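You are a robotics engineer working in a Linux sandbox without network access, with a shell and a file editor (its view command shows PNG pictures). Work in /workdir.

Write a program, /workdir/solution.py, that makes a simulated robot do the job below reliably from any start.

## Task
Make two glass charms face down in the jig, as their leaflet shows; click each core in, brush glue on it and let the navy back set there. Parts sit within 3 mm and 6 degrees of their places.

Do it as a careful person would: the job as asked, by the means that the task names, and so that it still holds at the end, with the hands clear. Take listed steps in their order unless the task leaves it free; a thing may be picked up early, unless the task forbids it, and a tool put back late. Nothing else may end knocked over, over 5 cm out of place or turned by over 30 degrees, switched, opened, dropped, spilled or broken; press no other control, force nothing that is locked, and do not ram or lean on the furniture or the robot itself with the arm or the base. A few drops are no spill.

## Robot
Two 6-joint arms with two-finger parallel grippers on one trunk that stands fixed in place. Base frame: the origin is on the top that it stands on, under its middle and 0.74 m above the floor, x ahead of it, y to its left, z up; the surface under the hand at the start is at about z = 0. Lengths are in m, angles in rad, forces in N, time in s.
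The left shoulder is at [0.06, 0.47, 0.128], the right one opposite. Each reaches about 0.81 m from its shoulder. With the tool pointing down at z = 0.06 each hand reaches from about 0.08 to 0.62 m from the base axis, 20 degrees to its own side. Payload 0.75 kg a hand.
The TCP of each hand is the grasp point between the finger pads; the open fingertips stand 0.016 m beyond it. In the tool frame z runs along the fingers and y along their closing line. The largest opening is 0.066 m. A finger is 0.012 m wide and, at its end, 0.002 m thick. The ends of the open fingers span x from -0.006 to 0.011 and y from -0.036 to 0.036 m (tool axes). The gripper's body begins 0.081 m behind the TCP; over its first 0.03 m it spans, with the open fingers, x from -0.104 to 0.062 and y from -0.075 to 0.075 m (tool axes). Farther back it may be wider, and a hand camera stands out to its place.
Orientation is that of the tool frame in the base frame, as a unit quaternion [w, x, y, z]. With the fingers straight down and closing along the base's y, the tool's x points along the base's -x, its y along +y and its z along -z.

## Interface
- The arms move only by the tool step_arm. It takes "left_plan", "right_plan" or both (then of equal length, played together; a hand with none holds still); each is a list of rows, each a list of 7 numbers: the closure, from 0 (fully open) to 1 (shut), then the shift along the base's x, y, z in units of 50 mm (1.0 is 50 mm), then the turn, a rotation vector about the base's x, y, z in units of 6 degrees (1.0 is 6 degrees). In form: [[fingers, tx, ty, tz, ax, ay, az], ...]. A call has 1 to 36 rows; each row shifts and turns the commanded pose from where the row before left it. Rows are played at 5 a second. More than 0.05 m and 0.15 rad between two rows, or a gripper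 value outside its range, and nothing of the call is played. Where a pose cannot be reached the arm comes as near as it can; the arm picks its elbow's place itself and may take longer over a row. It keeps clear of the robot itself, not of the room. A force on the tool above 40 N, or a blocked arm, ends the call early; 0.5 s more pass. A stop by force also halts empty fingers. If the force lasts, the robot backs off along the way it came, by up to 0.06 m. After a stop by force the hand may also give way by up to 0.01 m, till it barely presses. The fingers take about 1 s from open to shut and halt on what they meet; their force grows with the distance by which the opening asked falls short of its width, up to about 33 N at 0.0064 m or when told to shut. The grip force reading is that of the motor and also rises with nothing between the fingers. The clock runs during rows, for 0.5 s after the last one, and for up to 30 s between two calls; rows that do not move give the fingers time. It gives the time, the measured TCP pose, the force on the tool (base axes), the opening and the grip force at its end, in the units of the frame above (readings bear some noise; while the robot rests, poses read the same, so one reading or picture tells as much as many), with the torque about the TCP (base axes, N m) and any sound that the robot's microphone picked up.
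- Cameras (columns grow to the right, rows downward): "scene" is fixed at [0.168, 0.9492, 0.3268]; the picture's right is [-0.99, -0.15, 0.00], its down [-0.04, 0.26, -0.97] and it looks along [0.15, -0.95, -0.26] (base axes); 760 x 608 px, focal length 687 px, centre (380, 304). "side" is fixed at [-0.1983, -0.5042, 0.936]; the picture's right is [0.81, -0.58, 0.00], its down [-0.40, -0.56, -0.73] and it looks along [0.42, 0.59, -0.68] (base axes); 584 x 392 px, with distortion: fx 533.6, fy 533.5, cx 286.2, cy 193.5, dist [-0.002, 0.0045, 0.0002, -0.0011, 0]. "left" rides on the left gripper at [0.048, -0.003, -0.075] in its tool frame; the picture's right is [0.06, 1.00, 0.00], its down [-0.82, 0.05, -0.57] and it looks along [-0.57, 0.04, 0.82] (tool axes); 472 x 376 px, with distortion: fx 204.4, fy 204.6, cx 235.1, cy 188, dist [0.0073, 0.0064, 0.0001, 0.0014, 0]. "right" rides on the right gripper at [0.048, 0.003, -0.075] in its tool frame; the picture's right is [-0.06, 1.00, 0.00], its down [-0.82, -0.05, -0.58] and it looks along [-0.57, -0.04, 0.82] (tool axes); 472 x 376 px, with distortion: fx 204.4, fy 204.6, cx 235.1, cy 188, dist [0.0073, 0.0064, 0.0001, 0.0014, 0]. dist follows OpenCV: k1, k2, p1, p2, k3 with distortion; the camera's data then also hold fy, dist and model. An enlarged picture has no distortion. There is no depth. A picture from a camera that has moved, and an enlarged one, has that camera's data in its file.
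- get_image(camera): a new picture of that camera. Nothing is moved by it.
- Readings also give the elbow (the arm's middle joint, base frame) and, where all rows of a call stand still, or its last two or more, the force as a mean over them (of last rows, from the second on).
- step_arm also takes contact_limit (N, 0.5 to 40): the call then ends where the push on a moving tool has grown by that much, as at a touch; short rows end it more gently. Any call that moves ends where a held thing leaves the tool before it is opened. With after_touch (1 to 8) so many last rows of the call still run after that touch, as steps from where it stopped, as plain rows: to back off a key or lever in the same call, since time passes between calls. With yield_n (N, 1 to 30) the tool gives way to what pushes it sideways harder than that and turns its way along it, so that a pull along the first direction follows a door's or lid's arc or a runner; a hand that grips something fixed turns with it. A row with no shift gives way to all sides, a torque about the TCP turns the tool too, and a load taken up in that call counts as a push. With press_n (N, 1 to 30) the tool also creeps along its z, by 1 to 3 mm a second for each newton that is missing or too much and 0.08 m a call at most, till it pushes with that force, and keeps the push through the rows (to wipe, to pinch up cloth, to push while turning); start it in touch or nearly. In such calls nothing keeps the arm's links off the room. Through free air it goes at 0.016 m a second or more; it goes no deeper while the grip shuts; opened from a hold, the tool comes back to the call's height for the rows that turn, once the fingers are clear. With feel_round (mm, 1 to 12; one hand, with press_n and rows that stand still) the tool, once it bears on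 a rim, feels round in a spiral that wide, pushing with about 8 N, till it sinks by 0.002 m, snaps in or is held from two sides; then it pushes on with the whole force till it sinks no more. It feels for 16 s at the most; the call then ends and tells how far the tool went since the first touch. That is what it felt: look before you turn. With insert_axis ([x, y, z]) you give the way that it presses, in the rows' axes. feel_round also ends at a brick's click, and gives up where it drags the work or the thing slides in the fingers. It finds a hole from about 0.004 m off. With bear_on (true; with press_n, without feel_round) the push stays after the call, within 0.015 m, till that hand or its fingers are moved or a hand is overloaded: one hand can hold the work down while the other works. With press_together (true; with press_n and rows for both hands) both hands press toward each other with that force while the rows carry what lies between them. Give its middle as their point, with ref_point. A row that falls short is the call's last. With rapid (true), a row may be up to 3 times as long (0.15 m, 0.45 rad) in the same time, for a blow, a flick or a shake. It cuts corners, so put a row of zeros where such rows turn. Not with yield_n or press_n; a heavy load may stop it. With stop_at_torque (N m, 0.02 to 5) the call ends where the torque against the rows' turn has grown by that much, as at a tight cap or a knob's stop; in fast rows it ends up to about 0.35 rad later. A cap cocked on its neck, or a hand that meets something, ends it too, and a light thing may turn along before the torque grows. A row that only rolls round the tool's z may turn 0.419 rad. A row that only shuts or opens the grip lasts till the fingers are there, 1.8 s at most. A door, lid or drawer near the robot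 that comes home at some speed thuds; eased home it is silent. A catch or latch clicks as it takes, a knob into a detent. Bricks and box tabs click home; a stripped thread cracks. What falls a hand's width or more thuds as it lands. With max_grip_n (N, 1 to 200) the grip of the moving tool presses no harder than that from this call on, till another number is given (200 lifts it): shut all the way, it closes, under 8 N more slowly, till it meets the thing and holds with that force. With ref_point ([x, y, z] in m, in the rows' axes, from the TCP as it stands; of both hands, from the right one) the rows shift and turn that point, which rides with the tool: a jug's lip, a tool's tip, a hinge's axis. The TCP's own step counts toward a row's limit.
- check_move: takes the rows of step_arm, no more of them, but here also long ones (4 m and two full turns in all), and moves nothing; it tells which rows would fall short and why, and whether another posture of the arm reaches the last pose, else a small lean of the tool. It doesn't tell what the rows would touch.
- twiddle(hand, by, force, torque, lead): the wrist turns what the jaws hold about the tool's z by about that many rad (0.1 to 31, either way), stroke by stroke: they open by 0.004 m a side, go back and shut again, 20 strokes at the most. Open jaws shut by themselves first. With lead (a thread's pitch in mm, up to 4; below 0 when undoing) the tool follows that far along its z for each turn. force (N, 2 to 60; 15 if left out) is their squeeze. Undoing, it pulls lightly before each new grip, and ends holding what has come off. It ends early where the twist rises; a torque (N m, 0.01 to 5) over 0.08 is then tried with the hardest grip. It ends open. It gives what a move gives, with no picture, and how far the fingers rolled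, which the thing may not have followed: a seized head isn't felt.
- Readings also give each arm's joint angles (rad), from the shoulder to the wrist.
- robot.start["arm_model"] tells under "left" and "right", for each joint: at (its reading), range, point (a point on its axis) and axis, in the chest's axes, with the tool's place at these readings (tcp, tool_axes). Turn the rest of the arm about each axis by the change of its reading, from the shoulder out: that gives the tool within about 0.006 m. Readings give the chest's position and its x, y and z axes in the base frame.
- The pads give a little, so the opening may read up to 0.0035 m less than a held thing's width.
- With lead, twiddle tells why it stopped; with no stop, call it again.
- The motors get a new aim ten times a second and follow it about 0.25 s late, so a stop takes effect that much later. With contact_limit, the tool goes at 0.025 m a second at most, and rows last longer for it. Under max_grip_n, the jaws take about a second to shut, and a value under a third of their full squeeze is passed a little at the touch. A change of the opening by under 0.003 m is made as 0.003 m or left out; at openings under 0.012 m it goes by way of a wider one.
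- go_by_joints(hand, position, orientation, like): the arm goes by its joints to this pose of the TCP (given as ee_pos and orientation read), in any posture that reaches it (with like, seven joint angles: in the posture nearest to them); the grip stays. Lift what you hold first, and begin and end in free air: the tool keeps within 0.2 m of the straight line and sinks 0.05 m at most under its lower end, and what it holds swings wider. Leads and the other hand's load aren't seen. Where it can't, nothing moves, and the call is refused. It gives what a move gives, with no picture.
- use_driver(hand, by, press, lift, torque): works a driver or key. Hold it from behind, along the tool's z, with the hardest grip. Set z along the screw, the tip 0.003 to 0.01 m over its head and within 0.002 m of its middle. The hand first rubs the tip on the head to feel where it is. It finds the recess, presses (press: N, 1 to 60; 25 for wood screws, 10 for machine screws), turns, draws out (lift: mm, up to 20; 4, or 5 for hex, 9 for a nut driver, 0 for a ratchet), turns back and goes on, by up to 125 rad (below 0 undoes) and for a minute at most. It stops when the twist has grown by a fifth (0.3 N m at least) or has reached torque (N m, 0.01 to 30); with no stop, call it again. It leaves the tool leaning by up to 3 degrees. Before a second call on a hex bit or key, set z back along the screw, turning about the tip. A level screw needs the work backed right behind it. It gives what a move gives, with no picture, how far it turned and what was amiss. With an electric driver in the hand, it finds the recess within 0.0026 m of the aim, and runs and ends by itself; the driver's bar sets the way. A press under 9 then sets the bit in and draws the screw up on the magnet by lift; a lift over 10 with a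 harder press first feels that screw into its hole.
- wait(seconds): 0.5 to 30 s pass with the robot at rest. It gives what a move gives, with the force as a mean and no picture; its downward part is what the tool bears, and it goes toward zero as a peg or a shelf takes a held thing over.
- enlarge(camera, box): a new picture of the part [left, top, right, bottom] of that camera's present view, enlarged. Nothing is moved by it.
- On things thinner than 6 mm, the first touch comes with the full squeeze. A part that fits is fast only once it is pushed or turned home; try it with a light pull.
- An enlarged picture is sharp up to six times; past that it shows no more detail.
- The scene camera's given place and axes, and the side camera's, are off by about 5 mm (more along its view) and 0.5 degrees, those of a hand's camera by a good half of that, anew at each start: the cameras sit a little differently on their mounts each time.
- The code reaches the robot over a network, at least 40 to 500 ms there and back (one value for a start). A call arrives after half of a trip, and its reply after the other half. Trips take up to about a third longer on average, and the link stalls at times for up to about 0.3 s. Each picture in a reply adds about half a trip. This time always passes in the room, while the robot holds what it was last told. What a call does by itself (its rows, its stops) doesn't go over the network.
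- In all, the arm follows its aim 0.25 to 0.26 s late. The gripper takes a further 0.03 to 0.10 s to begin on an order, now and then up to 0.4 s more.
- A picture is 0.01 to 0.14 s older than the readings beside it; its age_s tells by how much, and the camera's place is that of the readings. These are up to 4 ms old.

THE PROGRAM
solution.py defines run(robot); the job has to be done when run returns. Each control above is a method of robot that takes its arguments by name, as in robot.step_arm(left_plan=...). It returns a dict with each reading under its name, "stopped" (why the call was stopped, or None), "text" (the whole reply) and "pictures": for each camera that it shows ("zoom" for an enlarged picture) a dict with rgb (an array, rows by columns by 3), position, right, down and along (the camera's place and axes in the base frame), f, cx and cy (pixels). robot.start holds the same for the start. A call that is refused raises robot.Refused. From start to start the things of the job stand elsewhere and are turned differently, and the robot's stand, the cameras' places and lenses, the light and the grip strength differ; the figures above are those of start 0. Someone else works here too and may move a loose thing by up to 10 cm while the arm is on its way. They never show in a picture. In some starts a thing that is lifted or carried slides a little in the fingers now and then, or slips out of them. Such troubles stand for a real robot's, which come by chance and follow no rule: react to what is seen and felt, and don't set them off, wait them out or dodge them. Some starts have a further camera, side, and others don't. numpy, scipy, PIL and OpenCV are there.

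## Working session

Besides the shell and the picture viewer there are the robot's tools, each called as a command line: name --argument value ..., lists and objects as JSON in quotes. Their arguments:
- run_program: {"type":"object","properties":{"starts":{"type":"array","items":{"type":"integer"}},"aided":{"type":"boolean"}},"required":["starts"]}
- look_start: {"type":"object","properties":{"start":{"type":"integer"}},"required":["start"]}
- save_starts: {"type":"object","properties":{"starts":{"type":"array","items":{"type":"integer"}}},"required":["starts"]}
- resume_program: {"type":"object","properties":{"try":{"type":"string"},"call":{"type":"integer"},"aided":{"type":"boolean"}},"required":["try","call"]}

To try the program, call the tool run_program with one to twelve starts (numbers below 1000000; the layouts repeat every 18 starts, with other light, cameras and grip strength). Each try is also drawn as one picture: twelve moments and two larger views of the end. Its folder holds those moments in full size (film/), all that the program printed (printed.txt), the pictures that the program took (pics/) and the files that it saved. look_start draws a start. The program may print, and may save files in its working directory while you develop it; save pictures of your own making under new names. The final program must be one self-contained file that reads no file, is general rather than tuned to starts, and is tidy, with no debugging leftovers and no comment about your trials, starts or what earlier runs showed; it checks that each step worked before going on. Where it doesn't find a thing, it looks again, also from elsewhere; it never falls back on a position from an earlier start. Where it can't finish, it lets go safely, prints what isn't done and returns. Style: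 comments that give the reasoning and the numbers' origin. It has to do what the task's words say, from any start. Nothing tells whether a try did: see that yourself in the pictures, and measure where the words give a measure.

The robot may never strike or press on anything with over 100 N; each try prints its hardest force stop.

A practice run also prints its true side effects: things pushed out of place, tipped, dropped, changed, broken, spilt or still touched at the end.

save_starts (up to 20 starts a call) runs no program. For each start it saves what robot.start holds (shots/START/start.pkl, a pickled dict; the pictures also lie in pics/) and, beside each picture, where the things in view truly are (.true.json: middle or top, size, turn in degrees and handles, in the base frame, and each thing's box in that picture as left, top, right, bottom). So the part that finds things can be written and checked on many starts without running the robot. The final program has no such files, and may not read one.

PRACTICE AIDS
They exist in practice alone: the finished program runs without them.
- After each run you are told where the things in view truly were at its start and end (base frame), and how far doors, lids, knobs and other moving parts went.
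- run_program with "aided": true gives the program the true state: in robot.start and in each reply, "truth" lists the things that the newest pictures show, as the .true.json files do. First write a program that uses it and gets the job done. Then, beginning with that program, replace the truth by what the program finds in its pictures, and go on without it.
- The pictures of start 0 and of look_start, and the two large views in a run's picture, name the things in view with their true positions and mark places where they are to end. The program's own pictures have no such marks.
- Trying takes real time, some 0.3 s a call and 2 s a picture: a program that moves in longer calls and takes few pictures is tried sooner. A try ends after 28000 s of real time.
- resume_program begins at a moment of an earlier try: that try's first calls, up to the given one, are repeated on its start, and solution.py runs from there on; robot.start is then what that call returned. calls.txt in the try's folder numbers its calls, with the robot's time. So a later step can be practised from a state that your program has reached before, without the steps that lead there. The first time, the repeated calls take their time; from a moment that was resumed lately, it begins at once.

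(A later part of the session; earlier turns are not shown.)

```bash
cd /workdir && sed -n 410,780p src/70_job.py; cat src/80_run.py
```

```text
        self.fetch(disc, side)
        inward = edge.R[:, 0]
        self.bring(pointing(edge.yaw + np.pi, 0), edge @ (np.array([-12, 0, 10]) * MM))
        arm.shift((-15 * MM * Z, 10), (2 * MM * inward - 12 * MM * Z, 10))
        arm.shift((-15 * MM * inward, 3), (60 * MM * Z, 3))
        middle = self.bring(pointing(edge.yaw, 0), edge @ (np.array([-24, 0, 9]) * MM))
        arm.depart(6 * MM * inward)
        for ahead in range(-12, 43, 6):
            arm.shift((edge @ (np.array([ahead, 0, 9]) * MM) - arm.hand @ middle, 3))
        self.held = ((disc, side), arm.hand.inverse() @ flat(*arm.hand @ middle, 0))
        if disc is GLASS:
            return self.let_go()
        arm.rise(HOVER)
        self.put_on_stand()

    def fetch_right_side_up(self, part, side):
        for _ in range(5):
            if (part, side) in self.unsure:
                self.search(part, side)
            if self.spun and self.sample is None:
                face = self.boards[1] @ SAMPLE_ON_BOARD.shifted(SAMPLE_PICTURE * Z)
                self.sample = self.look_at(face.p, 0.08), face
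                note("pic")  # dev
            if (part, side) not in self.flipped:
                return self.fetch(part, side)
            self.turn_over(part, side)
        raise Lost(f"the {SIDE_NAMES[side]} {part.name} stays upside down")

    def showing_poses(self):
        """Poses in which the scene camera sees a held disc's underside, the nearest to it first."""
        eye, obstacles, found = self.robot.start["pictures"]["scene"]["position"], self.obstacles(), []
        for place in sorted(SHOWING_PLACES, key=lambda place: np.linalg.norm(eye - place)):
            ray = unit(eye - place)
            poses = [Pose(pointing(np.arctan2(ray[1], ray[0]), np.arccos(-ray[2]) - aslant * DEG), place)
                     for aslant in (30, 40, 50)]
            found += [pose for pose in poses if self.possible(pose, self.arm.gap, obstacles, 20 * MM)][:1]
        return found

    def read_picture(self):
        """Learns how the held picture is turned, by comparing its print with the sample's. Tells whether it could."""
        whole, (key, held) = self.robot.start["pictures"]["scene"], self.held
        for pose in self.showing_poses()[:3]:
            self.go(pose)
            face = self.arm.hand @ held @ Pose(turn(Y * np.pi))
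            reply = self.robot.enlarge(camera="scene", box=box_around(whole, given_pose(whole), face.p, 0.15))
            note("pic")  # dev
            twist, correlation = find_likeness(SceneView(reply["pictures"]["zoom"], face), *self.sample)
            print("  shown", pose.p * 1e3, round(180 - pose.slant / DEG), round(twist / DEG), round(correlation, 2))  # dev
            # Against the sample under its glass, the right turn scores 0.5 or more, and a wrong one 0.3 at most.
            if correlation > 0.4:
                self.held = (key, held @ flat(0, 0, 0, -twist))
                return True
        return False

    def set_upright(self, side):
        """A picture's blank side doesn't tell how it has turned in a fall, so its print is looked at."""
        known = self.read_picture()
        tool = self.nest(side).shifted(15 * MM * Z) @ self.held[1].inverse()
        if not self.possible(tool, self.arm.gap, self.obstacles(), 0):
            self.put_on_stand()
            raise Trouble("the picture needs another grip")
        self.spun.discard(side)
        if not known:
            self.flaws.append(f"the {SIDE_NAMES[side]} picture's turn couldn't be checked")

    # -------- laying it

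    def fit_held(self, view):
        """Finds the held part in a picture. It can slide and rock between the pads, but not across them."""
        (part, _), held = self.held
        hand = self.arm.hand
        fit, wide = (Fit([view], part.outline, hand @ held, np.array(
            [slide * MM, 0.15 * MM, 0.7 * slide * MM, 0.3 * DEG, rock * DEG, 1e-6]), hand.R, part.contrast)
            for slide, rock in ((1.2, 2), (4, 10)))
        if wide.support > fit.support + 0.1:
            fit = wide
        note("held", ((hand.inverse() @ fit.pose).p - held.p), turn_between(held.R, hand.R.T @ fit.pose.R), fit.support)  # dev
        note("fits", fit)  # dev
        if fit.support < 0.4:
            raise Trouble(f"the {part.name} isn't seen between the fingers")
        return fit

    def sight_nest(self, view, side):
        """Where a picture shows a nest, or the bezel on it. This takes out the arm's last errors."""
        jig = Fit([view], lambda eye: jig_outline(eye, not self.stacks[side]), self.jig, spread(0.8, 0.6, 0))
        if jig.support < 0.4:
            note("fits", jig)  # dev
            raise Trouble("the jig isn't seen clearly")
        nest = self.nest(side, jig.pose)
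        if not self.stacks[side]:
            return nest
        bezel = Fit([view], rim_outline, nest, spread(0.6, 0, 0))
        note("nest", jig.pose.p - self.jig.p, jig.support, nest.inverse() @ bezel.pose.p, bezel.support)  # dev
        return bezel.pose

    def aim(self, part, side):
        """Hovers beside the nest, where one picture shows both it and the held part."""
        arm, nest, doubtful = self.arm, self.nest(side), []
        # Each further look has something else behind the part.
        for beside in np.array([0, 15, -15]) * MM:
            tool = nest @ self.held[1].inverse()
            ahead = unit(tool.R[:, 0] * [-1, -1, 0])
            self.hover(tool.shifted(40 * MM * Z + 30 * MM * ahead + beside * np.cross(Z, ahead)))
            view = arm.look(nest @ (20 * MM * Z) + 12 * MM * ahead, 0.1)
            fit, place = self.fit_held(view), self.sight_nest(view, side)
            # What is seen through the glass can pass for its edge, so one poor fit isn't believed.
            if fit.support < (0.77 if part is GLASS else 0.65):
                doubtful.append(arm.hand.inverse() @ fit.pose)
                continue
            # A round thing can roll a little as the fingers close. A bezel's tab needs a wider picture.
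            pose = self.find_turn(part, [arm.look(fit.pose.p, 0.1) if part is BEZEL else view], fit.pose, 20)
            if pose is None or arm.angles(nest @ pose.inverse() @ arm.hand) is None:
                pose = fit.pose
            if part is BEZEL: note("pic")  # dev
            if part in (BEZEL, BACK): print("  tab", round(wrap(pose.yaw - fit.pose.yaw) / DEG))  # dev
            self.held = ((part, side), arm.hand.inverse() @ pose)
            if np.linalg.norm(turn_between(pose.R, place.R)) < 3 * DEG:
                break
        if len(doubtful) == 3:
            self.held = ((part, side), Pose(self.held[1].R, np.median([pose.p for pose in doubtful], 0)))
        return place

    def lay(self, part, side):
        arm, place = self.arm, self.aim(part, side)
        middle = self.held[1].p
        if part is BEZEL:
            # It is centred just over the pins and then lowered between them.
            arm.settle(middle, place.p + 6.5 * MM * Z, np.array([0.55, 0.55, 1]) * MM)
            arm.shift((-4 * MM * Z, 8))
        else:
            # The fingertips stay just over the bezel, whose mouth catches a disc within 1.1 mm.
            # The back lies on top and has more play; it should not swing about over the glue for long.
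            within = {GLASS: 0.35, BACK: 0.8}.get(part, 0.45)
            under = -((finger_points(arm.gap) - middle) @ arm.hand.R[2]).min()
            arm.settle(middle, place.p + (BEZEL_HEIGHT + 1.8 * MM + max(under, 0)) * Z,
                       np.array([within, within, 1]) * MM)
        note("lay", place.p - arm.hand @ middle)  # dev
        arm.open(2 * part.radius + 7 * MM, 1)
        self.note_release()
        arm.rise(HOVER)

    def take_back(self, part, side, why):
        """Counts a part that was taken to be in place as a loose one again."""
        self.stacks[side].pop()
        self.lying[part, side] = self.let_go_at
        self.unsure.add((part, side))
        raise Trouble(f"the {SIDE_NAMES[side]} {part.name} {why}")

    def inspect_bezel(self, side):
        nest = self.nest(side)
        view = self.look_at(nest.p + 5 * MM * Z, 0.09)
        fit = Fit([view], BEZEL.outline, nest, spread(1.5, 1, 3))
        note("fits", fit)  # dev
        pose = self.find_turn(BEZEL, [view], fit.pose)
        note("inspect", "bezel", side, fit.pose.R, fit.pose.p, wrap((pose or nest).yaw - nest.yaw), fit.support)  # dev
        print("   bezel at", (nest.inverse() @ fit.pose.p) * 1e3, round(fit.pose.slant / DEG))  # dev
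        # Resting on a pin it would slant by 8 degrees.
        if fit.support < 0.65 or pose is None or pose.slant > 4.5 * DEG or np.linalg.norm(pose.p - nest.p) > 3 * MM:
            self.take_back(BEZEL, side, "isn't down between the pins")
        if abs(wrap(pose.yaw - nest.yaw)) > 3.5 * DEG:
            self.take_back(BEZEL, side, "lies askew")

    def straighten(self, side, pose):
        """Turns a bezel between its pins, with all that lies in it."""
        arm, grasp = self.arm, self.choose(BEZEL, side, pose)
        if grasp is None:
            raise Lost(f"the {SIDE_NAMES[side]} bezel can't be turned")
        self.hover((pose @ grasp.tool).shifted(HOVER * Z))
        arm.open(grasp.gap, 1)
        arm.settle(grasp.point, pose @ grasp.tool @ grasp.point, np.array([1, 1, 0.6]) * MM)
        arm.shut(BEZEL.force)
        twist = wrap(self.jig.yaw - pose.yaw)
        arm.play([pose @ flat(0, 0, 0, angle) @ pose.inverse() @ arm.hand for angle in np.linspace(0, twist, 6)])
        arm.open(grasp.gap, 1)
        arm.rise(HOVER)

    def draw_in(self, disc, pose, off):
        """Draws a disc that hangs on the bezel's rim on against the far wall, so that it drops in."""
        outward = unit(off)
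        way = np.array([-off - 3.2 * MM * outward])
        if disc is GLASS:
            # Its low edge is caught in the bezel's hole; pressing on the raised edge levers that out.
            raised = pose.p + (disc.radius * np.cos(pose.slant) - 1 * MM) * outward
            # One picture can make its slant seem 10 degrees less than it is.
            self.slide(raised + (disc.height + disc.radius * np.sin(pose.slant + 15 * DEG)) * Z, way, gap=0)
        else:
            self.slide(pose @ (disc.height * Z) + 2.5 * MM * outward * (pose.slant > 2 * DEG), way)

    def inspect_disc(self, disc, side):
        """Looks whether a disc lies level in the bezel's middle, and the bezel still straight."""
        view = self.look_at(self.nest(side).p + 5 * MM * Z, 0.09)
        bezel = self.sight_nest(view, side)
        pose = fit_in_bezel(view, disc, bezel)
        pose = pose and self.find_turn(disc, [view], pose)
        if pose is None:
            self.take_back(disc, side, "isn't in the bezel")
        off, twist = (pose.p - bezel.p) * [1, 1, 0], abs(wrap(bezel.yaw - pose.yaw))
        note("inspect", disc.name, side, bezel.R, bezel.p, twist * (disc is BACK), 0)  # dev
        print("   disc at", off * 1e3, round(pose.slant / DEG))  # dev
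        if disc is BACK:
            # The glue holds it at once, so it can only be measured against the task's limits.
            if np.linalg.norm(off) > 3 * MM or twist > 6 * DEG:
                self.flaws.append(f"the {SIDE_NAMES[side]} back has stuck {np.linalg.norm(off) / MM:.1f} mm "
                                  f"and {twist / DEG:.0f} degrees off its place")
        elif pose.slant > 2 * DEG or np.linalg.norm(off) > 1.5 * MM:     # the bezel leaves 1.1 mm of play
            self.draw_in(disc, pose, off)
            raise Trouble(f"the {SIDE_NAMES[side]} {disc.name} didn't lie right")
        # What falls on a bezel or is slid over it can turn it.
        tab = self.find_turn(BEZEL, [view], bezel, 25)
        print("   tab", tab and round(wrap(tab.yaw - bezel.yaw) / DEG))  # dev
        if tab and abs(wrap(tab.yaw - bezel.yaw)) > 4.5 * DEG:
            self.straighten(side, tab)
            raise Trouble(f"the {SIDE_NAMES[side]} bezel lay askew")

    def add(self, part, side):
        if part not in self.stacks[side]:
            if self.held and (part, side) in self.flipped:
                self.put_on_stand()
            if not self.held:
                self.fetch_right_side_up(part, side)
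            if part is PICTURE and side in self.spun:
                self.set_upright(side)
            self.lay(part, side)
        if part is BEZEL:
            self.inspect_bezel(side)
        else:
            self.inspect_disc(part, side)

    def click(self, side):
        """Presses the core's middle with the shut fingers, harder and harder, till it snaps in."""
        arm, top = self.arm, self.nest(side) @ ((CORE.seat + CORE.height) * Z)
        R, tip = self.fingertip_pose([top + 2 * MM * Z], self.obstacles(), 1 * MM)
        arm.shut(30)
        self.hover(Pose(R, top + 20 * MM * Z - R @ tip))
        arm.settle(tip, top + 2 * MM * Z, np.ones(3) * 1.5 * MM)
        snaps = arm.snaps
        for force in (5, 10, 18, 24, 30):
            arm.shift((np.zeros(3), 5), press_n=force)
            if arm.snaps > snaps:
                break
        print("  click", force, (arm.hand @ tip - top) * 1e3)  # dev
        arm.shift((50 * MM * Z, 4))
        if arm.snaps == snaps:
            raise Trouble(f"the {SIDE_NAMES[side]} core didn't click")

    # -------- the glue

    def sight_holder(self, width):
        guess = self.boards[-1] @ BRUSH_ON_BOARD
        view = self.arm.look(guess @ (55 * MM * Z), width)
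        holder = Fit([view], holder_outline, guess, spread(2.5, 0.5, 0.2))
        print("  holder", (holder.pose.p - guess.p) * 1e3, round(holder.support, 2))  # dev
        if holder.support < 0.55:
            note("fits", holder)  # dev
            raise Missing("the brush's holder isn't where it was")
        return view, holder.pose

    def sight_standing_brush(self):
        view, holder = self.sight_holder(0.135)
        brush = Fit([view], standing_brush_outline, holder, spread(0.7, 0.3, 2))
        note("fits", brush)  # dev
        print("  standing", round(brush.support, 2), round(brush.pose.slant / DEG))  # dev
        if brush.support < 0.55:
            raise Trouble("the brush isn't in its holder")
        return brush.pose

    def pen_hold(self, holder):
        """The brush is held like a pen, at 30 degrees to the fingers, so that the camera sees its tip.

        For a far holder the fingers lean more, till the arm can draw the brush out with its elbow well bent.
        """
        for lean in np.arange(30, 66, 5) * DEG:
            R = pointing(self.arm.outward(holder.p), lean)
            if all(self.arm.angles(Pose(R, holder @ ((BRUSH_GRIP + lift) * Z)), 0.7) is not None for lift in (0, 0.07)):
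                return R
        raise Lost("the brush is out of reach")

    def take_brush(self):
        arm, holder = self.arm, self.boards[-1] @ BRUSH_ON_BOARD
        R = self.pen_hold(holder)
        print("  brush lean", round(180 - Pose(R).slant / DEG))  # dev
        point, ahead = np.array([3, 0, 4]) * MM, unit(R[:, 2] * [1, 1, 0])
        arm.open(50 * MM, 2)
        self.hover(Pose(R, holder @ (95 * MM * Z) - R @ point - 40 * MM * ahead))
        brush = self.sight_standing_brush()
        arm.shift((40 * MM * ahead, 4))
        arm.settle(point, brush @ (BRUSH_GRIP * Z), np.ones(3) * 1.5 * MM)
        arm.shut(20)
        if not -3 * MM < arm.gap - 2 * BRUSH_RADIUS < 1 * MM:
            raise Trouble("the fingers didn't close on the brush")
        self.brush, self.taken_at = arm.hand.inverse() @ brush, arm.hand
        self.brush.p[1] = 0
        arm.rise(50 * MM)

    def fit_brush(self, view):
        """Finds the held brush in a picture: it can slide along itself and rock between the pads."""
        hand, grip = self.arm.hand, Pose(p=BRUSH_GRIP * Z)
        guess = hand @ self.brush @ grip
        along = guess.R[:, 2]
        across = unit(np.cross(hand.R[:, 1], along))
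        axes = np.stack([across, np.cross(along, across), along], 1)
        for slide, rock in ((1.5, 2), (5, 8)):
            fit = Fit([view], lambda eye: held_brush_outline(grip @ eye).placed(grip.inverse()), guess,
                      np.array([0.3 * slide * MM, 0.15 * MM, slide * MM, 0.3 * DEG, rock * DEG, 1e-6]), axes)
            if fit.support > 0.7:
                break
        new = hand.inverse() @ fit.pose @ grip.inverse()
        print("  brush tip moved", (new @ (BRUSH_TIP * Z) - self.brush @ (BRUSH_TIP * Z)) * 1e3, round(fit.support, 2))  # dev
        note("fits", fit)  # dev
        if fit.support < 0.5:
            raise Trouble("the brush isn't seen between the fingers")
        self.brush = new

    def glue(self, side):
        """Three strokes across the core, well inside its edge; the glue shows as white on gold."""
        if self.brush is None:
            self.take_brush()
        arm, core = self.arm, self.nest(side) @ (BACK.seat * Z)
        heading = arm.outward(core)
        away, sideways, _ = turn(Z * heading).T
        R = pointing(heading, 27 * DEG)     # with more lean the wrist would be nearly straight here
        above = Pose(R, core + 22 * MM * Z - R @ (self.brush @ (BRUSH_TIP * Z)))
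        self.hover(above)
        before = arm.look(core + 18 * MM * Z, 0.11)
        self.fit_brush(before)
        tip, core = self.brush @ (BRUSH_TIP * Z), self.sight_nest(before, side) @ (BACK.seat * Z)
        # Sideways strokes take the first joint only, so the tip keeps its height.
        for offset, length in ((7.5, 13), (0, 19), (-7.5, 13)):
            # The glue takes from 3 mm away, so it begins before the stroke does, and the tip is
            # brought into line well above.
            start = core + (offset * away + (length / 2 - 2) * sideways) * MM
            arm.settle(tip, start + 13 * MM * Z, np.array([2.5, 2.5, 3]) * MM)
            arm.settle(tip, start + 1 * MM * Z, np.array([2, 2, 1]) * MM)
            arm.shift((-length * MM * sideways, 10))
            note("stroke", arm.hand @ tip - core)  # dev
            arm.rise(15 * MM)
        self.hover(above)
        after = arm.look(core + 18 * MM * Z, 0.11)
        note("pic")  # dev
        face = core + np.sqrt(np.linspace(0.02, 1, 30))[:, None, None] * 15 * MM * spokes(60)
        paler = tones_at(before, face)[0][..., 2] - tones_at(after, face)[0][..., 2] > 0.15
        print("  glued", round(paler.mean(), 2))  # dev
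        if paler.mean() < 0.05:
            raise Trouble(f"no glue is seen on the {SIDE_NAMES[side]} core")

    def return_brush(self):
        arm, holder = self.arm, self.boards[-1] @ BRUSH_ON_BOARD
        if self.brush:
            R = self.pen_hold(holder)
            for _ in range(3):
                upright = np.cross(R @ self.brush.R[:, 2], Z)
                R = turn(upright) @ R
                self.hover(Pose(R, holder @ ((HOLDER_TOP + 12 * MM) * Z) - R @ (self.brush @ (BRUSH_TIP * Z))))
                view, holder = self.sight_holder(0.14)
                self.fit_brush(view)
                if (arm.hand @ self.brush).slant < 4 * DEG:
                    break
            # The thin end goes in freely; the handle's shoulder has 1.4 mm of play in the hole.
            shoulder = self.brush @ (40 * MM * Z)
            miss = arm.settle(shoulder, holder @ ((HOLDER_TOP + 4 * MM) * Z), np.array([0.8, 0.8, 2]) * MM)
            arm.shift(((miss[2] - 7 * MM) * Z, 10))
            arm.open(50 * MM, 1)
            self.brush = None
            arm.shift((20 * MM * Z - 45 * MM * unit(arm.hand.R[:, 2] * [1, 1, 0]), 5))
        self.sight_standing_brush()

    def let_set(self):
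        """The hand goes well clear, and the glue gets 90 s; it holds firmly after some 20 s."""
        self.go(Pose(pointing(0, 0), self.jig.p + [-0.05, 0.05, 0.2]))
        for _ in range(3):
            self.robot.wait(seconds=30)


def run(robot):
    Job(robot).carry_out()
```

```bash
cd /workdir && cat src/40_arm.py src/50_room.py
```

```text
# ---------------------------------------------------------------- the arm

class Trouble(Exception):
    """Something went otherwise than planned."""


class Dropped(Trouble):
    """The held thing has left the fingers."""


class Lost(Trouble):
    """A trouble that trying again won't mend."""


class Missing(Trouble):
    """A thing isn't where it was last seen."""


def read_pose(reply, hand):
    return Pose(Rotation.from_quat(np.roll(reply[hand + "_orientation"], -1)).as_matrix(),
                reply[hand + "_ee_pos"])


class Arm:
    """The left arm. The poses that go in and out are true ones, not the motors' readings."""
    OPEN = 66 * MM
    NEAREST = 0.128      # to the arm's own foot that the robot lets the TCP come
    GRID = 0.1 * MM      # the commanded position is kept to this step, so rows are whole steps

    def __init__(self, robot):
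        self.robot, self.model, self.closure = robot, Model(robot.start), 0.0
        self.chain, self.snaps = self.model.chain, 0
        # What each joint loses when it turns round (rad); a first figure that each lift corrects.
        self.slack = np.array([0, 27, 15, 0, 7, 0]) * 1e-3
        self.take(robot.start)

    def take(self, reply):
        self.reply, self.gap = reply, reply["left_finger_gap"]
        self.snaps += "snap" in str(reply.get("heard"))
        self.q = self.chain.refined(read_pose(reply, "left"),
                                    np.array(reply["left_joint angles"])[self.chain.used])

    @property
    def hand(self):
        return self.model.hand(self.q)

    def outward(self, point):
        """The heading from the shoulder to a point."""
        away = point - self.chain.points[0]
        return np.arctan2(away[1], away[0])

    def angles(self, goal, elbow=0.55):
        """The readings that belong to a pose with the elbow up, or None if it is out of reach.

        A nearly straight elbow or wrist can't set the hand finely and makes the force reading wild.
        """
        if np.linalg.norm((goal.p - self.chain.points[0])[:2]) < self.NEAREST:
            return None
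        heading = self.outward(goal.p)
        roll = np.arctan2(-goal.R[0, 1], goal.R[1, 1]) - heading
        q = self.chain.inverse(self.model.foot.inverse() @ goal, [-heading, 0.2, 1.5, 0, 1.4, wrap(roll)])
        if q is None:
            return None
        q = wrap(q - self.model.offsets)
        in_range = (q > self.chain.low + 0.08).all() and (q < self.chain.high - 0.08).all()
        return q if in_range and q[2] > elbow and q[4] > 0.25 else None

    def play(self, poses, turning=True, **options):
        """Rows that lead from the first of these commanded poses through the others."""
        places = np.round(np.array([pose.p - poses[0].p for pose in poses]) / self.GRID) * self.GRID
        rows = [[self.closure, *(shift / (50 * MM)), *(turning * turn_between(a.R, b.R) / (6 * DEG))]
                for shift, a, b in zip(np.diff(places, axis=0), poses, poses[1:])]
        for first in range(0, len(rows), 36):
            try:
                self.take(self.robot.step_arm(left_plan=np.array(rows[first:first + 36]).tolist(), **options))
            except self.robot.Refused as refusal:
                raise Trouble(f"a move was refused: {refusal}")
            if "left the tool" in (self.reply["stopped"] or ""):
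                raise Dropped("the held thing has left the fingers")
            if "meet the robot's body" in self.reply["text"]:
                raise Trouble("the arm would meet the robot's body")
            if self.reply["stopped"]:
                return False
        return True

    def shift(self, *legs, **options):
        """Moves without turning; each leg is a shift and the number of rows for it."""
        steps = [np.zeros(3)] + [np.asarray(by) / rows for by, rows in legs for _ in range(rows)]
        return self.play([Pose(p=p) for p in np.cumsum(steps, 0)], False, **options)

    def follow(self, way):
        """Goes through these joint angles, in rows of some 35 mm and 0.125 rad at most."""
        poses = [self.chain.forward(way[0])]
        for a, b in zip(way, way[1:]):
            fine = [self.chain.forward(q) for q in np.linspace(a, b, 9)]
            rows = 8 * max(max(np.linalg.norm(v.p - u.p) / 0.035, np.linalg.norm(turn_between(u.R, v.R)) / 0.125)
                           for u, v in zip(fine, fine[1:]))
            poses += [self.chain.forward(q) for q in np.linspace(a, b, int(rows) + 2)[1:]]
        if not self.play(poses):
            raise Trouble("the arm was stopped on its way: " + str(self.reply["stopped"]))
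        if np.linalg.norm(self.chain.forward(self.q).p - poses[-1].p) > 0.05:
            raise Trouble("the arm fell short")

    def open(self, gap=OPEN, rows=3):
        self.closure = 1 - gap / self.OPEN
        self.shift((np.zeros(3), rows))

    def shut(self, force):
        self.closure = 1.0
        self.shift((np.zeros(3), 1), max_grip_n=force)

    def look(self, point=None, width=None):
        """A picture: the whole of it, or so wide a stretch around a point."""
        if point is None:
            reply = self.robot.get_image(camera="left")
        else:
            box = box_around(self.robot.start["pictures"]["left"], self.model.camera(self.q), point, width)
            reply = self.robot.enlarge(camera="left", box=box)
        return View(next(iter(reply["pictures"].values())), self.model, self.q, self.gap)

    def come_down(self, by):
        """Shifts by this much, ending in a slow, slanted descent.

        The joints stick anywhere within some millimetres of their command. Coming from the
        same side each time, with every joint still moving, they stop within about 0.4 mm.
        """
        sideways = unit(np.cross(Z, self.hand.p - self.chain.points[0]))
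        run_up = 20 * MM * Z + 7 * MM * sideways
        last = 3 * MM * unit(run_up)
        if not self.shift((by + run_up, 2), (last - run_up, 3), (-last, 12), (np.zeros(3), 3)):
            raise Trouble("the hand met something: " + str(self.reply["stopped"]))

    def settle(self, point, place, within):
        """Brings a point of the hand down to a place, as often as it takes; returns the last miss."""
        # The first descent can end 5 mm low, so it stops well above.
        self.come_down(place + 7 * MM * Z - self.hand @ point)
        free = self.reply["left_contact_force"][2]
        for attempt in range(15):
            # Later misses are mostly scatter, so they are only partly made up for.
            self.come_down((place - self.hand @ point) * (1 if attempt < 2 else 0.6))
            miss = place - self.hand @ point
            if np.linalg.norm(miss / within) < min(1.1 + 0.1 * attempt, 1.6):
                return miss
            # In free air this reading scatters by 2 N.
            if miss[2] < -1.5 * MM and self.reply["left_contact_force"][2] > free + 7:
                raise Trouble("the hand rests on something")
        raise Trouble("the hand doesn't come to rest at its place")

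    def depart(self, by):
        """Goes straight by this much after a descent.

        Left alone, the wrist would start before the stickier shoulder and elbow and drag the
        fingertips 5 mm off the line. So each joint that turns round first takes up its slack,
        the shoulder with a little to spare: by itself it lifts nearly straight.
        Returns what each joint has lost.
        """
        start, q = self.chain.forward(self.q), self.q
        way = [q]
        for share in np.linspace(0, 1, 2 + int(np.linalg.norm(by) / (6 * MM)))[1:]:
            step = self.chain.inverse(start.shifted(share * by), way[-1])
            if step is None:
                break
            way.append(step)
        sense = np.sign(way[-1] - q)
        falling = np.sign(self.chain.inverse(start.shifted(-MM * Z), q) - q)
        slack = sense * (sense != falling) * (self.slack + [0, 0.004, 0, 0, 0, 0])
        way = [q, q + slack / 2] + [step + slack for step in way]
        if not self.play([self.chain.forward(step) for step in way]):
            raise Trouble("the hand was held back: " + str(self.reply["stopped"]))
        return (way[-1] - self.q) * sense

    def rise(self, by):
        self.slack += 0.3 * (np.clip(self.depart(by * Z), self.slack / 2, self.slack * 1.5) - self.slack)


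# ---------------------------------------------------------------- knowing the room

# Places and leans of the tool from which the hand camera sees the whole work top.
SURVEY = [(0.28, 0.08, 0.24, 0), (0.17, 0.10, 0.25, 0), (0.19, 0.30, 0.25, 0),
          (0.30, 0.36, 0.25, 0), (0.39, 0.33, 0.25, 10), (0.35, 0.10, 0.25, 15)]
TOP_LOW, TOP_HIGH = (0.02, -0.24), (0.62, 0.62)
# Looks at the jig: headings and leans that turn each wrist joint over a wide range, and distances
# from which it fills the picture. The close ones come last, when the errors are roughly known.
JIG_LOOKS = [(0, -15, 0.21), (-90, -20, 0.21), (-140, 5, 0.21), (-170, -20, 0.19), (-100, 10, 0.21),
             (-45, -25, 0.19), (5, 10, 0.21), (50, -20, 0.19), (90, 0, 0.19), (20, -5, 0.16),
             (-50, 10, 0.18), (-70, -5, 0.15)]
# Places over the boards and the jig at which a disc is held up to the scene camera.
SHOWING_PLACES = np.array([(x, y, 0.13) for x in (0.2, 0.27) for y in (0.1, 0.25, 0.38, 0.45)])


class Block:
    """Something standing on the table: a rectangle with a rounded border, up to a height."""

    def __init__(self, pose, half, radius, top):
        self.back, self.half, self.radius, self.top = pose.inverse(), np.array(half) * MM, radius * MM, top * MM

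    def distance(self, points):
        local = self.back @ points
        beside = np.linalg.norm((np.abs(local[..., :2]) - self.half).clip(0), axis=-1) - self.radius
        return np.maximum(beside, local[..., 2] - self.top)


class Slope:
    """The leaflets, which stand in a row and lean back by 32 degrees."""

    def __init__(self, foot):
        self.foot, self.out = foot.p, foot.R @ [-np.cos(32 * DEG), 0, np.sin(32 * DEG)]

    def distance(self, points):
        return (points - self.foot) @ self.out


def clearance(obstacles, points):
    return min(obstacle.distance(points).min() for obstacle in obstacles)


class Routes:
    """The easiest ways for a disc that is slid over a top, from its place to all others."""
    STEP = 3 * MM
    MIDDLE, HALF_WIDTH = 0.19, 0.31     # of this job's part of the table; the things of other jobs lie beyond

    def __init__(self, start, radius, firm, yielding):
        line = np.arange(-0.2, 0.62, self.STEP)
        self.points = np.stack(np.meshgrid(line, line, [start[2]], indexing="ij"), -1)[:, :, 0]

        def room(obstacles, height):
            free = np.min([obstacle.distance(self.points + height * Z) for obstacle in obstacles], 0) > 0
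            return (distance_transform_edt(free) - distance_transform_edt(~free)) * self.STEP

        # It keeps on its top and off what is firm; where it must, it shoves aside what yields.
        # The gripper's body likes to keep away from what is tall.
        off_top = (room(firm, -2 * MM) > -8 * MM) | (np.abs(self.points[..., 1] - self.MIDDLE) > self.HALF_WIDTH)
        cost = (1 + 1e4 * ((room(firm, 2 * MM) < radius) | off_top)
                + ((radius + 10 * MM - room(firm + yielding, 2 * MM)).clip(0) / (3 * MM)) ** 2
                + ((0.15 - room(firm + yielding, 0.11)).clip(0) / 0.03) ** 2)
        self.total = np.full(cost.shape, np.inf)
        self.total[self.cell(start)] = 0
        for _ in range(sum(cost.shape)):
            self.total = np.minimum(self.total, cv2.erode(self.total, None) + cost)

    def cell(self, place):
        return tuple(np.round((place - self.points[0, 0])[:2] / self.STEP).astype(int))

    def effort(self, end):
        return self.total[self.cell(end)]

    def way(self, end):
        """Places some 15 mm apart, the last one being the end."""
        cells = [self.cell(end)]
        while self.total[cells[-1]] > 0:
            i, j = cells[-1]
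            cells.append(min(((i + a, j + b) for a in (0, -1, 1) for b in (0, -1, 1)), key=lambda c: self.total[c]))
        smooth = gaussian_filter1d(self.points[tuple(np.transpose(cells))], 2, axis=0, mode="nearest")
        return np.vstack([smooth[4:-2:4][::-1], end])


class Calibration:
    """Learns the arm's errors, and where the jig and the boards lie, from their edges in pictures."""

    def __init__(self, model):
        self.model, self.x = model, np.zeros(len(Model.SPREAD))
        self.first, self.edges, self.fingers = [], [], []

    def add_thing(self, guess):
        self.first.append(guess)
        self.x = np.r_[self.x, 0, 0, 0]
        return len(self.first) - 1

    def pose(self, thing, x=None):
        along, across, yaw = (self.x if x is None else x)[len(Model.SPREAD):].reshape(-1, 3)[thing]
        return self.first[thing].nudged(np.array([along, across, 0, 0, 0, yaw]))

    def misfit(self, x):
        self.model.set(x)
        # The arm's own scatter blurs the things' edges, but not the fingers'.
        return np.concatenate([m.misfit(self.pose(thing, x).inverse() @ m.view.camera) / 3
                               for thing, m in self.edges] + [m.misfit(self.model.mount) for m in self.fingers])

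    def adjust(self, softness, rounds=3):
        """Fits all edges so far; returns their median misfit."""
        sigma = np.r_[Model.SPREAD, [0.03, 0.03, 0.1] * len(self.first)]
        self.x = least_squares(self.misfit, sigma, softness, self.x, rounds)
        return np.median(np.abs(self.misfit(self.x)))

    def add_view(self, thing, view, outline, guess, doubt):
        fit = Fit([view], outline, guess, doubt)
        if fit.support > 0.6:
            self.edges.append((thing, fit.matches[0]))
        return fit.support > 0.6

    def add_fingers(self, view):
        for reach in (16, 8, 4, 2.5):
            self.fingers = [Matches(view, self.model.mount, finger_outline(view.gap), reach, masked=False)]
            self.adjust(reach / 4, 2)
```

```bash
cd /workdir && cat src/60_bench.py
```

```text
# ---------------------------------------------------------------- the bench

SIDES = (1, -1)     # the left and the right nest, each with its board
SIDE_NAMES = {1: "left", -1: "right"}
HOVER = 35 * MM
DOME_DOWN = 3.3 * MM     # a glass whose rim lies higher than this over a flat top is the right way up


def note(*_): pass  # dev
class Bench:
    """The left arm, what it knows of the things on the table, and its ways between them."""

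    def __init__(self, robot):
        self.robot, self.arm = robot, Arm(robot)
        self.jig, self.leaflet, self.boards = None, None, {}
        self.table_edge = flat(-1, 0, 0)                # it is looked for only if it is needed
        self.stacks = {side: [] for side in SIDES}      # what lies on each nest
        self.lying = {}                                 # (part, side): where it was last seen
        self.unsure = set()                             # those of them that need a close look
        self.flipped = set()                            # those that lie upside down
        self.spun = set()                               # the sides whose picture may have turned unseen
        self.held = None                                # the held part with its side, and its pose in the tool frame
        self.brush = None                               # its pose in the tool frame while it is held
        self.prints = {}                                # the face of a back and of a core, as they lay on their stands

    def nest(self, side, jig=None):
        return (jig or self.jig) @ flat(0, side * NEST_Y, NEST_TOP)

    def stand(self, disc, side):
        return self.boards[side] @ Pose(p=disc.place(side))

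    def stand_tops(self):
        return np.array([self.stand(disc, side).p for disc in DISCS for side in SIDES])

    def on_stand(self, disc, side):
        pose = self.lying.get((disc, side))
        return pose is not None and np.linalg.norm(pose.p - self.stand(disc, side).p) < 8 * MM

    def ground(self, point):
        """The place under a point, on a board or else on the table."""
        on_board = any((np.abs(board.inverse() @ point)[:2] < [0.1075, 0.07]).all() for board in self.boards.values())
        return np.r_[point[:2], BOARD_TOP * on_board]

    def looks(self, part, side):
        """The kind of part whose outline this one shows: upside down, each card looks like the other."""
        return CARDS[part is PICTURE] if part in CARDS and (part, side) in self.flipped else part

    def fixed(self):
        """What can't be moved, beginning with the table, the trunk with its foot, and the arm's own foot."""
        found = [Block(self.table_edge @ flat(1, 0, 0), (1000, 1000), 0, 0), Block(Pose(), (0, 0), 32, 1000),
                 Block(Pose(), (0, 0), 59, 85), Block(flat(*self.arm.chain.points[0][:2], 0), (0, 0), 84, 170)]
        if self.leaflet:
            found.append(Slope(self.leaflet))
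        if self.jig:
            found += [Block(self.jig, (40, 80), 0, 12), Block(self.jig, (12, 104), 0, 7)]
            for side in SIDES:
                found.append(Block(self.nest(side), (0, 0), 30, 0))
                found += [Block(self.nest(side).shifted(self.jig.R @ pin), (0, 0), 2, 6) for pin in PINS]
                if self.stacks[side]:
                    found.append(Block(self.nest(side), (0, 0), 21.5, 7.8))
        return found

    def holder(self):
        """The brush's holder, and the brush while it stands in that."""
        pose = self.boards[-1] @ BRUSH_ON_BOARD
        return [Block(pose, (0, 0), 19, 46)] + [Block(pose, (0, 0), 12, 124)] * (self.brush is None)

    def fixtures(self):
        """All that stands on the table, but for the loose parts."""
        found = self.fixed()
        for side, board in self.boards.items():
            found.append(Block(board, (107.5, 70), 0, 8))
            found += [Block(self.stand(disc, side), (0, 0), 16.3 if disc is GLASS else 12, 0) for disc in DISCS]
            found += [Block(board @ SAMPLE_ON_BOARD, (0, 0), 25, 25)] if side > 0 else self.holder()
        return found

    def obstacles(self, but=None, spare=0):
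        return self.fixtures() + [Block(pose, (0, 0), part.radius / MM + spare, part.height / MM)
                                  for (part, side), pose in self.lying.items() if (part, side) != but]

    # -------- moving about

    def raised(self, pose, height):
        """The angles for a pose lifted to a height, leaning outward as far as the reach needs, or None."""
        axis = unit(np.cross(pose.p - self.arm.chain.points[0], Z))
        for lean in np.arange(0, 41, 4) * DEG:
            q = self.arm.angles(Pose(turn(axis * lean) @ pose.R, (*pose.p[:2], max(height, pose.p[2]))))
            if q is not None:
                return q
        return None

    def go(self, goal):
        """Up, across and down to a pose in free air, over the lowest way that is clear."""
        arm, obstacles = self.arm, self.obstacles()
        points = np.vstack([finger_points(arm.gap), BODY_POINTS])
        if self.brush:
            points = np.vstack([points, self.brush @ (np.linspace(BRUSH_TIP, BRUSH_TOP, 12)[:, None] * Z)])
        start = arm.hand
        # Near the trunk or the leaflet the hand has no room to turn; then it does so closer to its shoulder.
        roomy = arm.chain.points[0] * [1, 1, 0] + [0.11, -0.22, 0]
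        for detour in ([], [Pose(start.R, roomy), Pose(goal.R, roomy)]):
            for height in (0.06, 0.09, 0.13, 0.17, 0.21, 0.26):
                up = [arm.q] + [self.raised(start, z) for z in np.arange(height, start.p[2], -0.04)[::-1]]
                down = [self.raised(goal, z) for z in [*np.arange(height, goal.p[2], -0.04), 0]]
                across = [up[-1]] + [self.raised(pose, height) for pose in detour] + [down[0]]
                if any(q is None for q in up + across + down):
                    continue
                room = [clearance(obstacles, arm.model.hand(q) @ points)
                        for a, b in zip(across, across[1:]) for q in np.linspace(a, b, 25)]
                # The arm trails and sags by up to 15 mm on its way.
                if min(room) > max(min(25 * MM, room[0] - 3 * MM, room[-1] - 3 * MM), 15 * MM):
                    return arm.follow(up + across[1:-1] + down)
        raise Trouble("there is no clear way")

    def hover(self, goal):
        """Comes to rest at a pose; a second short move takes out the first one's 2 degrees of lag."""
        arm, above = self.arm, goal.shifted(10 * MM * Z)
        if arm.angles(above) is None:
            raise Trouble("a place is out of reach")
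        if np.linalg.norm(arm.hand.p - goal.p) > 0.04 or np.linalg.norm(turn_between(arm.hand.R, goal.R)) > 0.3:
            self.go(above)
        arm.follow([arm.q, arm.angles(above)])
        arm.come_down(goal.p - arm.hand.p)

    def possible(self, goal, gap, obstacles, margin, elbow=0.7):
        """Whether the hand can come down to this pose, with the fingers clear by a margin."""
        return (clearance(obstacles, goal @ finger_points(gap)) >= margin
                and clearance(obstacles, goal @ BODY_POINTS) >= 12 * MM
                and self.arm.angles(goal, elbow) is not None
                and self.arm.angles(goal.shifted((HOVER + 15 * MM) * Z)) is not None)

    def orientations(self, place, swing=0):
        """Headings and leans for the tool at a place, the easiest first."""
        heading = self.arm.outward(place) + swing * DEG
        options = sorted(((yaw, lean) for yaw in range(-180, 180, 15) for lean in range(-35, 46, 5)),
                         key=lambda o: abs(o[0]) / 40 + abs(o[1]) / 5)
        return [(heading + yaw * DEG, lean * DEG) for yaw, lean in options]

    def look_at(self, place, width, swing=0):
        """A picture of so wide a stretch, from as near and as straight above as there is room for."""
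        arm, obstacles = self.arm, self.obstacles()
        if arm.closure:
            arm.open(rows=2)
        for distance in width / 2 + np.array([0, 0.04, 0.09]):
            for yaw, lean in self.orientations(place, swing):
                R = pointing(yaw, lean)
                goal = Pose(R, place - R @ (FINGERTIPS + distance * Z))
                if (clearance(obstacles, goal @ np.vstack([finger_points(arm.OPEN), BODY_POINTS])) > 20 * MM
                        and arm.angles(goal, 0.75) is not None):
                    self.go(goal)
                    return arm.look(place, width)
        raise Trouble("there is no room to look at a place")

    # -------- getting to know the table

    def prepare(self):
        """Parks the right arm, learns the left arm's errors and finds the things."""
        right = read_pose(self.robot.start, "right").p
        if right[1] > -0.3:
            way = np.array([0.33, -0.40, 0.26]) - right
            rows = int(np.linalg.norm(way) / 0.03) + 1
            self.robot.step_arm(right_plan=[[0, *(way / rows / (50 * MM)).tolist(), 0, 0, 0]] * rows)
        self.arm.open(rows=1)
        views = self.survey()
        calibration = Calibration(self.arm.model)
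        self.learn_at_jig(calibration, views)
        # The boards lie far apart, so they show how the arm's foot is tilted.
        things = {side: calibration.add_thing(self.find_board(views, side, DISCS)) for side in SIDES}
        for view in views:
            for thing, outline in [(0, jig_outline)] + [(thing, board_outline) for thing in things.values()]:
                if np.linalg.norm(view.camera.p - calibration.pose(thing).p) < 0.45:
                    calibration.add_view(thing, view, outline, calibration.pose(thing), spread(2, 2, 0.7, 1))
        calibration.adjust(2, 2)
        # Edges are found to a few tenths of a pixel; a larger misfit means a wrong model.
        if calibration.adjust(0.3) > 0.3:
            raise Trouble("the pictures of the jig and the boards don't agree")
        self.jig = calibration.pose(0)
        self.boards = {side: calibration.pose(thing) for side, thing in things.items()}
        self.lying = {(disc, side): self.stand(disc, side) for disc in DISCS for side in SIDES}
        note("cal", calibration.x, self.jig.R, self.jig.p)  # dev
        self.find_leaflet(views)
        self.find_bezels(views)
        note("state", self)  # dev

    def survey(self):
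        views = []
        for x, y, z, lean in SURVEY:
            self.go(Pose(pointing(0, lean * DEG), (x, y, z)))
            views.append(self.arm.look())
        return views

    def learn_at_jig(self, calibration, views):
        arm = self.arm
        found = [Map([view], NEST_TOP, TOP_LOW, TOP_HIGH, 4 * MM).match(
            jig_drawing, 0.1, np.arange(-90, 90, 6) * DEG) for view in views]
        self.jig, score = max(found, key=lambda f: f[1])
        if score < 0.55:
            raise Trouble("the jig isn't in sight")
        calibration.add_thing(self.jig)
        for yaw, lean, distance in JIG_LOOKS:
            middle = self.jig @ (NEST_TOP * Z)
            camera = pointing(self.jig.yaw + yaw * DEG, lean * DEG) @ arm.model.mount.R
            goal = Pose(camera, middle - distance * camera[:, 2]) @ arm.model.mount.inverse()
            if arm.angles(goal) is None:
                continue
            self.go(goal)
            view = arm.look(middle, 0.2)
            guess, _ = Map([view], NEST_TOP, middle - 0.13, middle + 0.13, 1.5 * MM).match(
                jig_drawing, 0.1, self.jig.yaw + np.arange(-12, 13, 3) * DEG)
            if calibration.add_view(0, view, jig_outline, guess, spread(5, 5, 2, 2)):
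                calibration.adjust(3, 2)
                self.jig = calibration.pose(0)
        if len(calibration.edges) < len(JIG_LOOKS) / 2:
            raise Trouble("the jig isn't seen well enough")
        calibration.add_fingers(arm.look(arm.hand @ (5 * MM * Z), 0.075))

    def find_board(self, views, side, discs, where=lambda points: True):
        plan = Map(views, 8 * MM, TOP_LOW, TOP_HIGH, 3 * MM)
        board, score = plan.match(board_drawing(side, discs), 0.136, np.arange(-180, 180, 6) * DEG, where(plan.points))
        if score < 0.45:
            raise Trouble("a board isn't in sight")
        nearest = sorted(views, key=lambda view: np.linalg.norm(view.camera.p - board.p))[:3]
        return Fit(nearest, board_outline, board, spread(3, 0, 0, 2.5)).pose

    def find_boards_again(self):
        """Someone may have moved a board, with what lies on it."""
        views = self.survey()
        for side, old in self.boards.items():
            discs = [disc for disc in DISCS if self.on_stand(disc, side)]
            new = self.find_board(views, side, discs, lambda points: np.linalg.norm(points - old.p, axis=-1) < 0.15)
            # An emptied board looks the same when turned round.
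            if abs(wrap(new.yaw - old.yaw)) > np.pi / 2:
                new = new @ flat(0, 0, 0, np.pi)
            print("board", side, (new.p - old.p) * 1e3, round(wrap(new.yaw - old.yaw) / DEG))  # dev
            self.boards[side] = new
            for disc in discs:
                self.lying[disc, side] = self.stand(disc, side)

    def find_leaflet(self, views):
        """It stands behind the jig."""
        plan = Map(views, 0, TOP_LOW, TOP_HIGH, 3 * MM)
        self.leaflet, score = plan.match(leaflet_drawing, 0.201, np.arange(-30, 31, 2) * DEG,
                                         plan.points[..., 0] > self.jig.p[0] + 0.05)
        if score < 0.5:
            raise Trouble("the leaflet isn't in sight")

    def find_ledges(self, place):
        """Poses on the edge of the top at a place, with their x axes pointing inward."""
        if place[2] > 0:
            board = min(self.boards.values(), key=lambda board: np.linalg.norm(board.p - place))
            return [board @ flat(0, 0, BOARD_TOP, quarter * np.pi / 2) @ flat(-out * MM, along * MM, 0)
                    for quarter, (out, half) in enumerate([(107.5, 70), (70, 107.5)] * 2)
                    for along in np.arange(35 - half, half - 34, 10)]
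        # The table's near edge is free midway between the trunk and the arm's foot.
        middle = np.array([-0.06, self.arm.chain.points[0][1] / 2, 0])
        plan = Map([self.look_at(middle, 0.22)], 0, middle - [0.12, 0.09, 0], middle + [0.1, 0.09, 0], 1 * MM)
        note("pic")  # dev
        edge, score = plan.match(table_edge_drawing, 0.06, np.arange(-8, 9) * DEG,
                                 np.abs(plan.points[..., 1] - middle[1]) < 2 * MM)
        print("  table edge", edge.p * 1e3, round(edge.yaw / DEG), round(score, 2))  # dev
        if score < 0.6:
            raise Trouble("the table's edge isn't in sight")
        self.table_edge = edge
        return [edge]

    def unclaimed(self, points, but, apart):
        """Which of these places lie before the leaflet and apart from the round things that are known."""
        known = [pose.p for key, pose in self.lying.items() if key != but]
        known += [self.nest(side).p for side in SIDES if self.stacks[side] or but is None]
        # No disc stays on the sample's dome or on the brush, but their rims pass for one up to 10 mm beside them.
        rounded = [self.boards[1] @ SAMPLE_ON_BOARD.p, self.boards[-1] @ BRUSH_ON_BOARD.p]
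        free = (self.leaflet.inverse() @ points)[..., 0] < -15 * MM
        for place, least in [(place, apart) for place in known] + [(place, max(apart, 15 * MM)) for place in rounded]:
            free &= np.linalg.norm((points - place)[..., :2], axis=-1) > least
        return free

    def find_bezels(self, views):
        """The two likeliest places; a close look will tell whether bezels lie there."""
        plan = Map(views, 5 * MM, TOP_LOW, TOP_HIGH, 1.5 * MM)
        where, found = self.unclaimed(plan.points, None, 22 * MM), []
        for _ in SIDES:
            found.append(plan.match(bezel_drawing, 0.029, [0], where)[0])
            where &= np.linalg.norm(plan.points - found[-1].p, axis=-1) > 30 * MM
        for side, bezel in zip(SIDES, sorted(found, key=lambda bezel: -bezel.p[1])):
            self.lying[BEZEL, side] = bezel
            self.unsure.add((BEZEL, side))

    def find_turn(self, part, views, pose, within=180):
        """The pose turned as a bezel's tab or a disc's print shows it, or None if they are missing.

        From above, a glass or a picture looks the same however it is turned.
        """
        if part is BEZEL:
            pose, contrast = find_tab(views, pose, within)
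            # Half hidden by a finger it scores about 0.35, and seems turned by some degrees.
            return pose if contrast > (0.45 if self.held else 0.2) else None
        if part not in self.prints:
            return pose
        found = [find_print(view, part, pose, self.prints[part], within) for view in views]
        turned, correlation = max(found, key=lambda f: f[1])
        print("  print", round(correlation, 2), round(wrap(turned.yaw - pose.yaw) / DEG))  # dev
        # A wrong turn scores under 0.25. A core's grain is faint enough to be lost in a glare.
        return turned if correlation > 0.4 else pose if part is CORE else None

    def rested(self, part, pose, view):
        """A picture tells the distance least well, so a rim that seems just over or in its top is put on that."""
        gap, ray = pose.p[2] - part.radius * np.sin(pose.slant) - self.ground(pose.p)[2], view.camera.p - pose.p
        return pose.shifted(-gap * ray / ray[2]) if -4.5 * MM < gap < 2.5 * MM else pose

    def examine(self, part, side, place):
        """Looks at a place from two sides; if the part lies there, notes its pose and which side is up."""
        key, flipped = (part, side), False
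        views = [self.look_at(place * [1, 1, 0] + 10 * MM * Z, 0.11, swing) for swing in (30, -30)]
        fits = {kind: max((fit_resting([view], kind, place) for view in views), key=lambda fit: fit.support)
                for kind in (CARDS if part in CARDS else [part])}
        fit = max(fits.values(), key=lambda fit: fit.support)
        height = fit.pose.p[2] - self.ground(fit.pose.p)[2]
        if part in CARDS:
            kind = BACK if is_printed(fit) else PICTURE
            fit, flipped = fits[kind], kind is not part
        elif part is CORE:
            flipped = not has_hub(fit)
        elif part is GLASS:
            # It looks the same either way, but on a flat top its dome holds the rim 5 mm up.
            # Elsewhere it counts as upside down, unless it has stayed on its stand.
            if height < 9.5 * MM and fit.pose.slant < 8 * DEG:
                flipped = height < DOME_DOWN
            else:
                flipped = key in self.flipped or np.linalg.norm(fit.pose.p - self.stand(part, side).p) > 8 * MM
        note("fits", fit)  # dev
        print("  examine", part.name, fit.pose.p * 1e3, round(fit.pose.slant / DEG), round(fit.support, 2), "flipped" * bool(flipped))  # dev
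        # Where the turn can't be seen, it most likely is what it was.
        pose = fit.pose @ flat(0, 0, 0, self.lying[key].yaw - fit.pose.yaw)
        if not flipped:
            pose = self.find_turn(part, views, pose)
        # A smaller ring, such as an empty stand, passes for a disc that lies under the table's top.
        if fit.support < 0.72 or pose is None or pose.p[2] < -4 * MM or not self.unclaimed(pose.p, key, 8 * MM):
            return False
        self.lying[key] = self.rested(part, pose, fit.views[0])
        self.unsure.discard(key)
        if part is PICTURE:
            self.spun.add(side)
        self.flipped = self.flipped - {key} | ({key} if flipped else set())
        return True

    def search(self, part, side):
        """Looks for a part where it was, then around there, then over the whole work top."""
        last = self.lying[part, side].p * [1, 1, 0]
        if self.examine(part, side, last):
            return
        self.find_boards_again()
        grid = [np.array([x, y, 0]) for x in (0.14, 0.27, 0.40) for y in np.arange(-0.12, 0.53, 0.128)]
        grid.sort(key=lambda middle: np.linalg.norm(middle - last))
        # A plain disc scores over 0.8 and a printed one about 0.5; faint rings come last but for those nearby.
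        looks = [(self.lying[part, side].p * [1, 1, 0], 0.35), *((m, 0.5) for m in grid), *((m, 0.35) for m in grid)]
        tried = []
        for middle, faintest in looks:
            view = self.look_at(middle, 0.22)
            note("pic")  # dev
            plans = [Map([view], z, middle - 0.12, middle + 0.12, 0.7 * MM) for z in (3 * MM, 11 * MM, 20 * MM)]
            scores = np.stack([plan.rings(part.radius) for plan in plans])
            points = np.stack([plan.points for plan in plans])
            scores *= self.unclaimed(points, (part, side), 10 * MM)
            for _ in range(4):
                for place in tried:
                    scores *= np.linalg.norm((points - place)[..., :2], axis=-1) > 12 * MM
                print("  ring", points.reshape(-1, 3)[scores.argmax()] * 1e3, scores.max().round(2))  # dev
                if scores.max() < faintest:
                    break
                tried.append(points.reshape(-1, 3)[scores.argmax()])
                if self.examine(part, side, tried[-1]):
                    return
        raise Lost(f"the {SIDE_NAMES[side]} {part.name} is nowhere to be seen")
```

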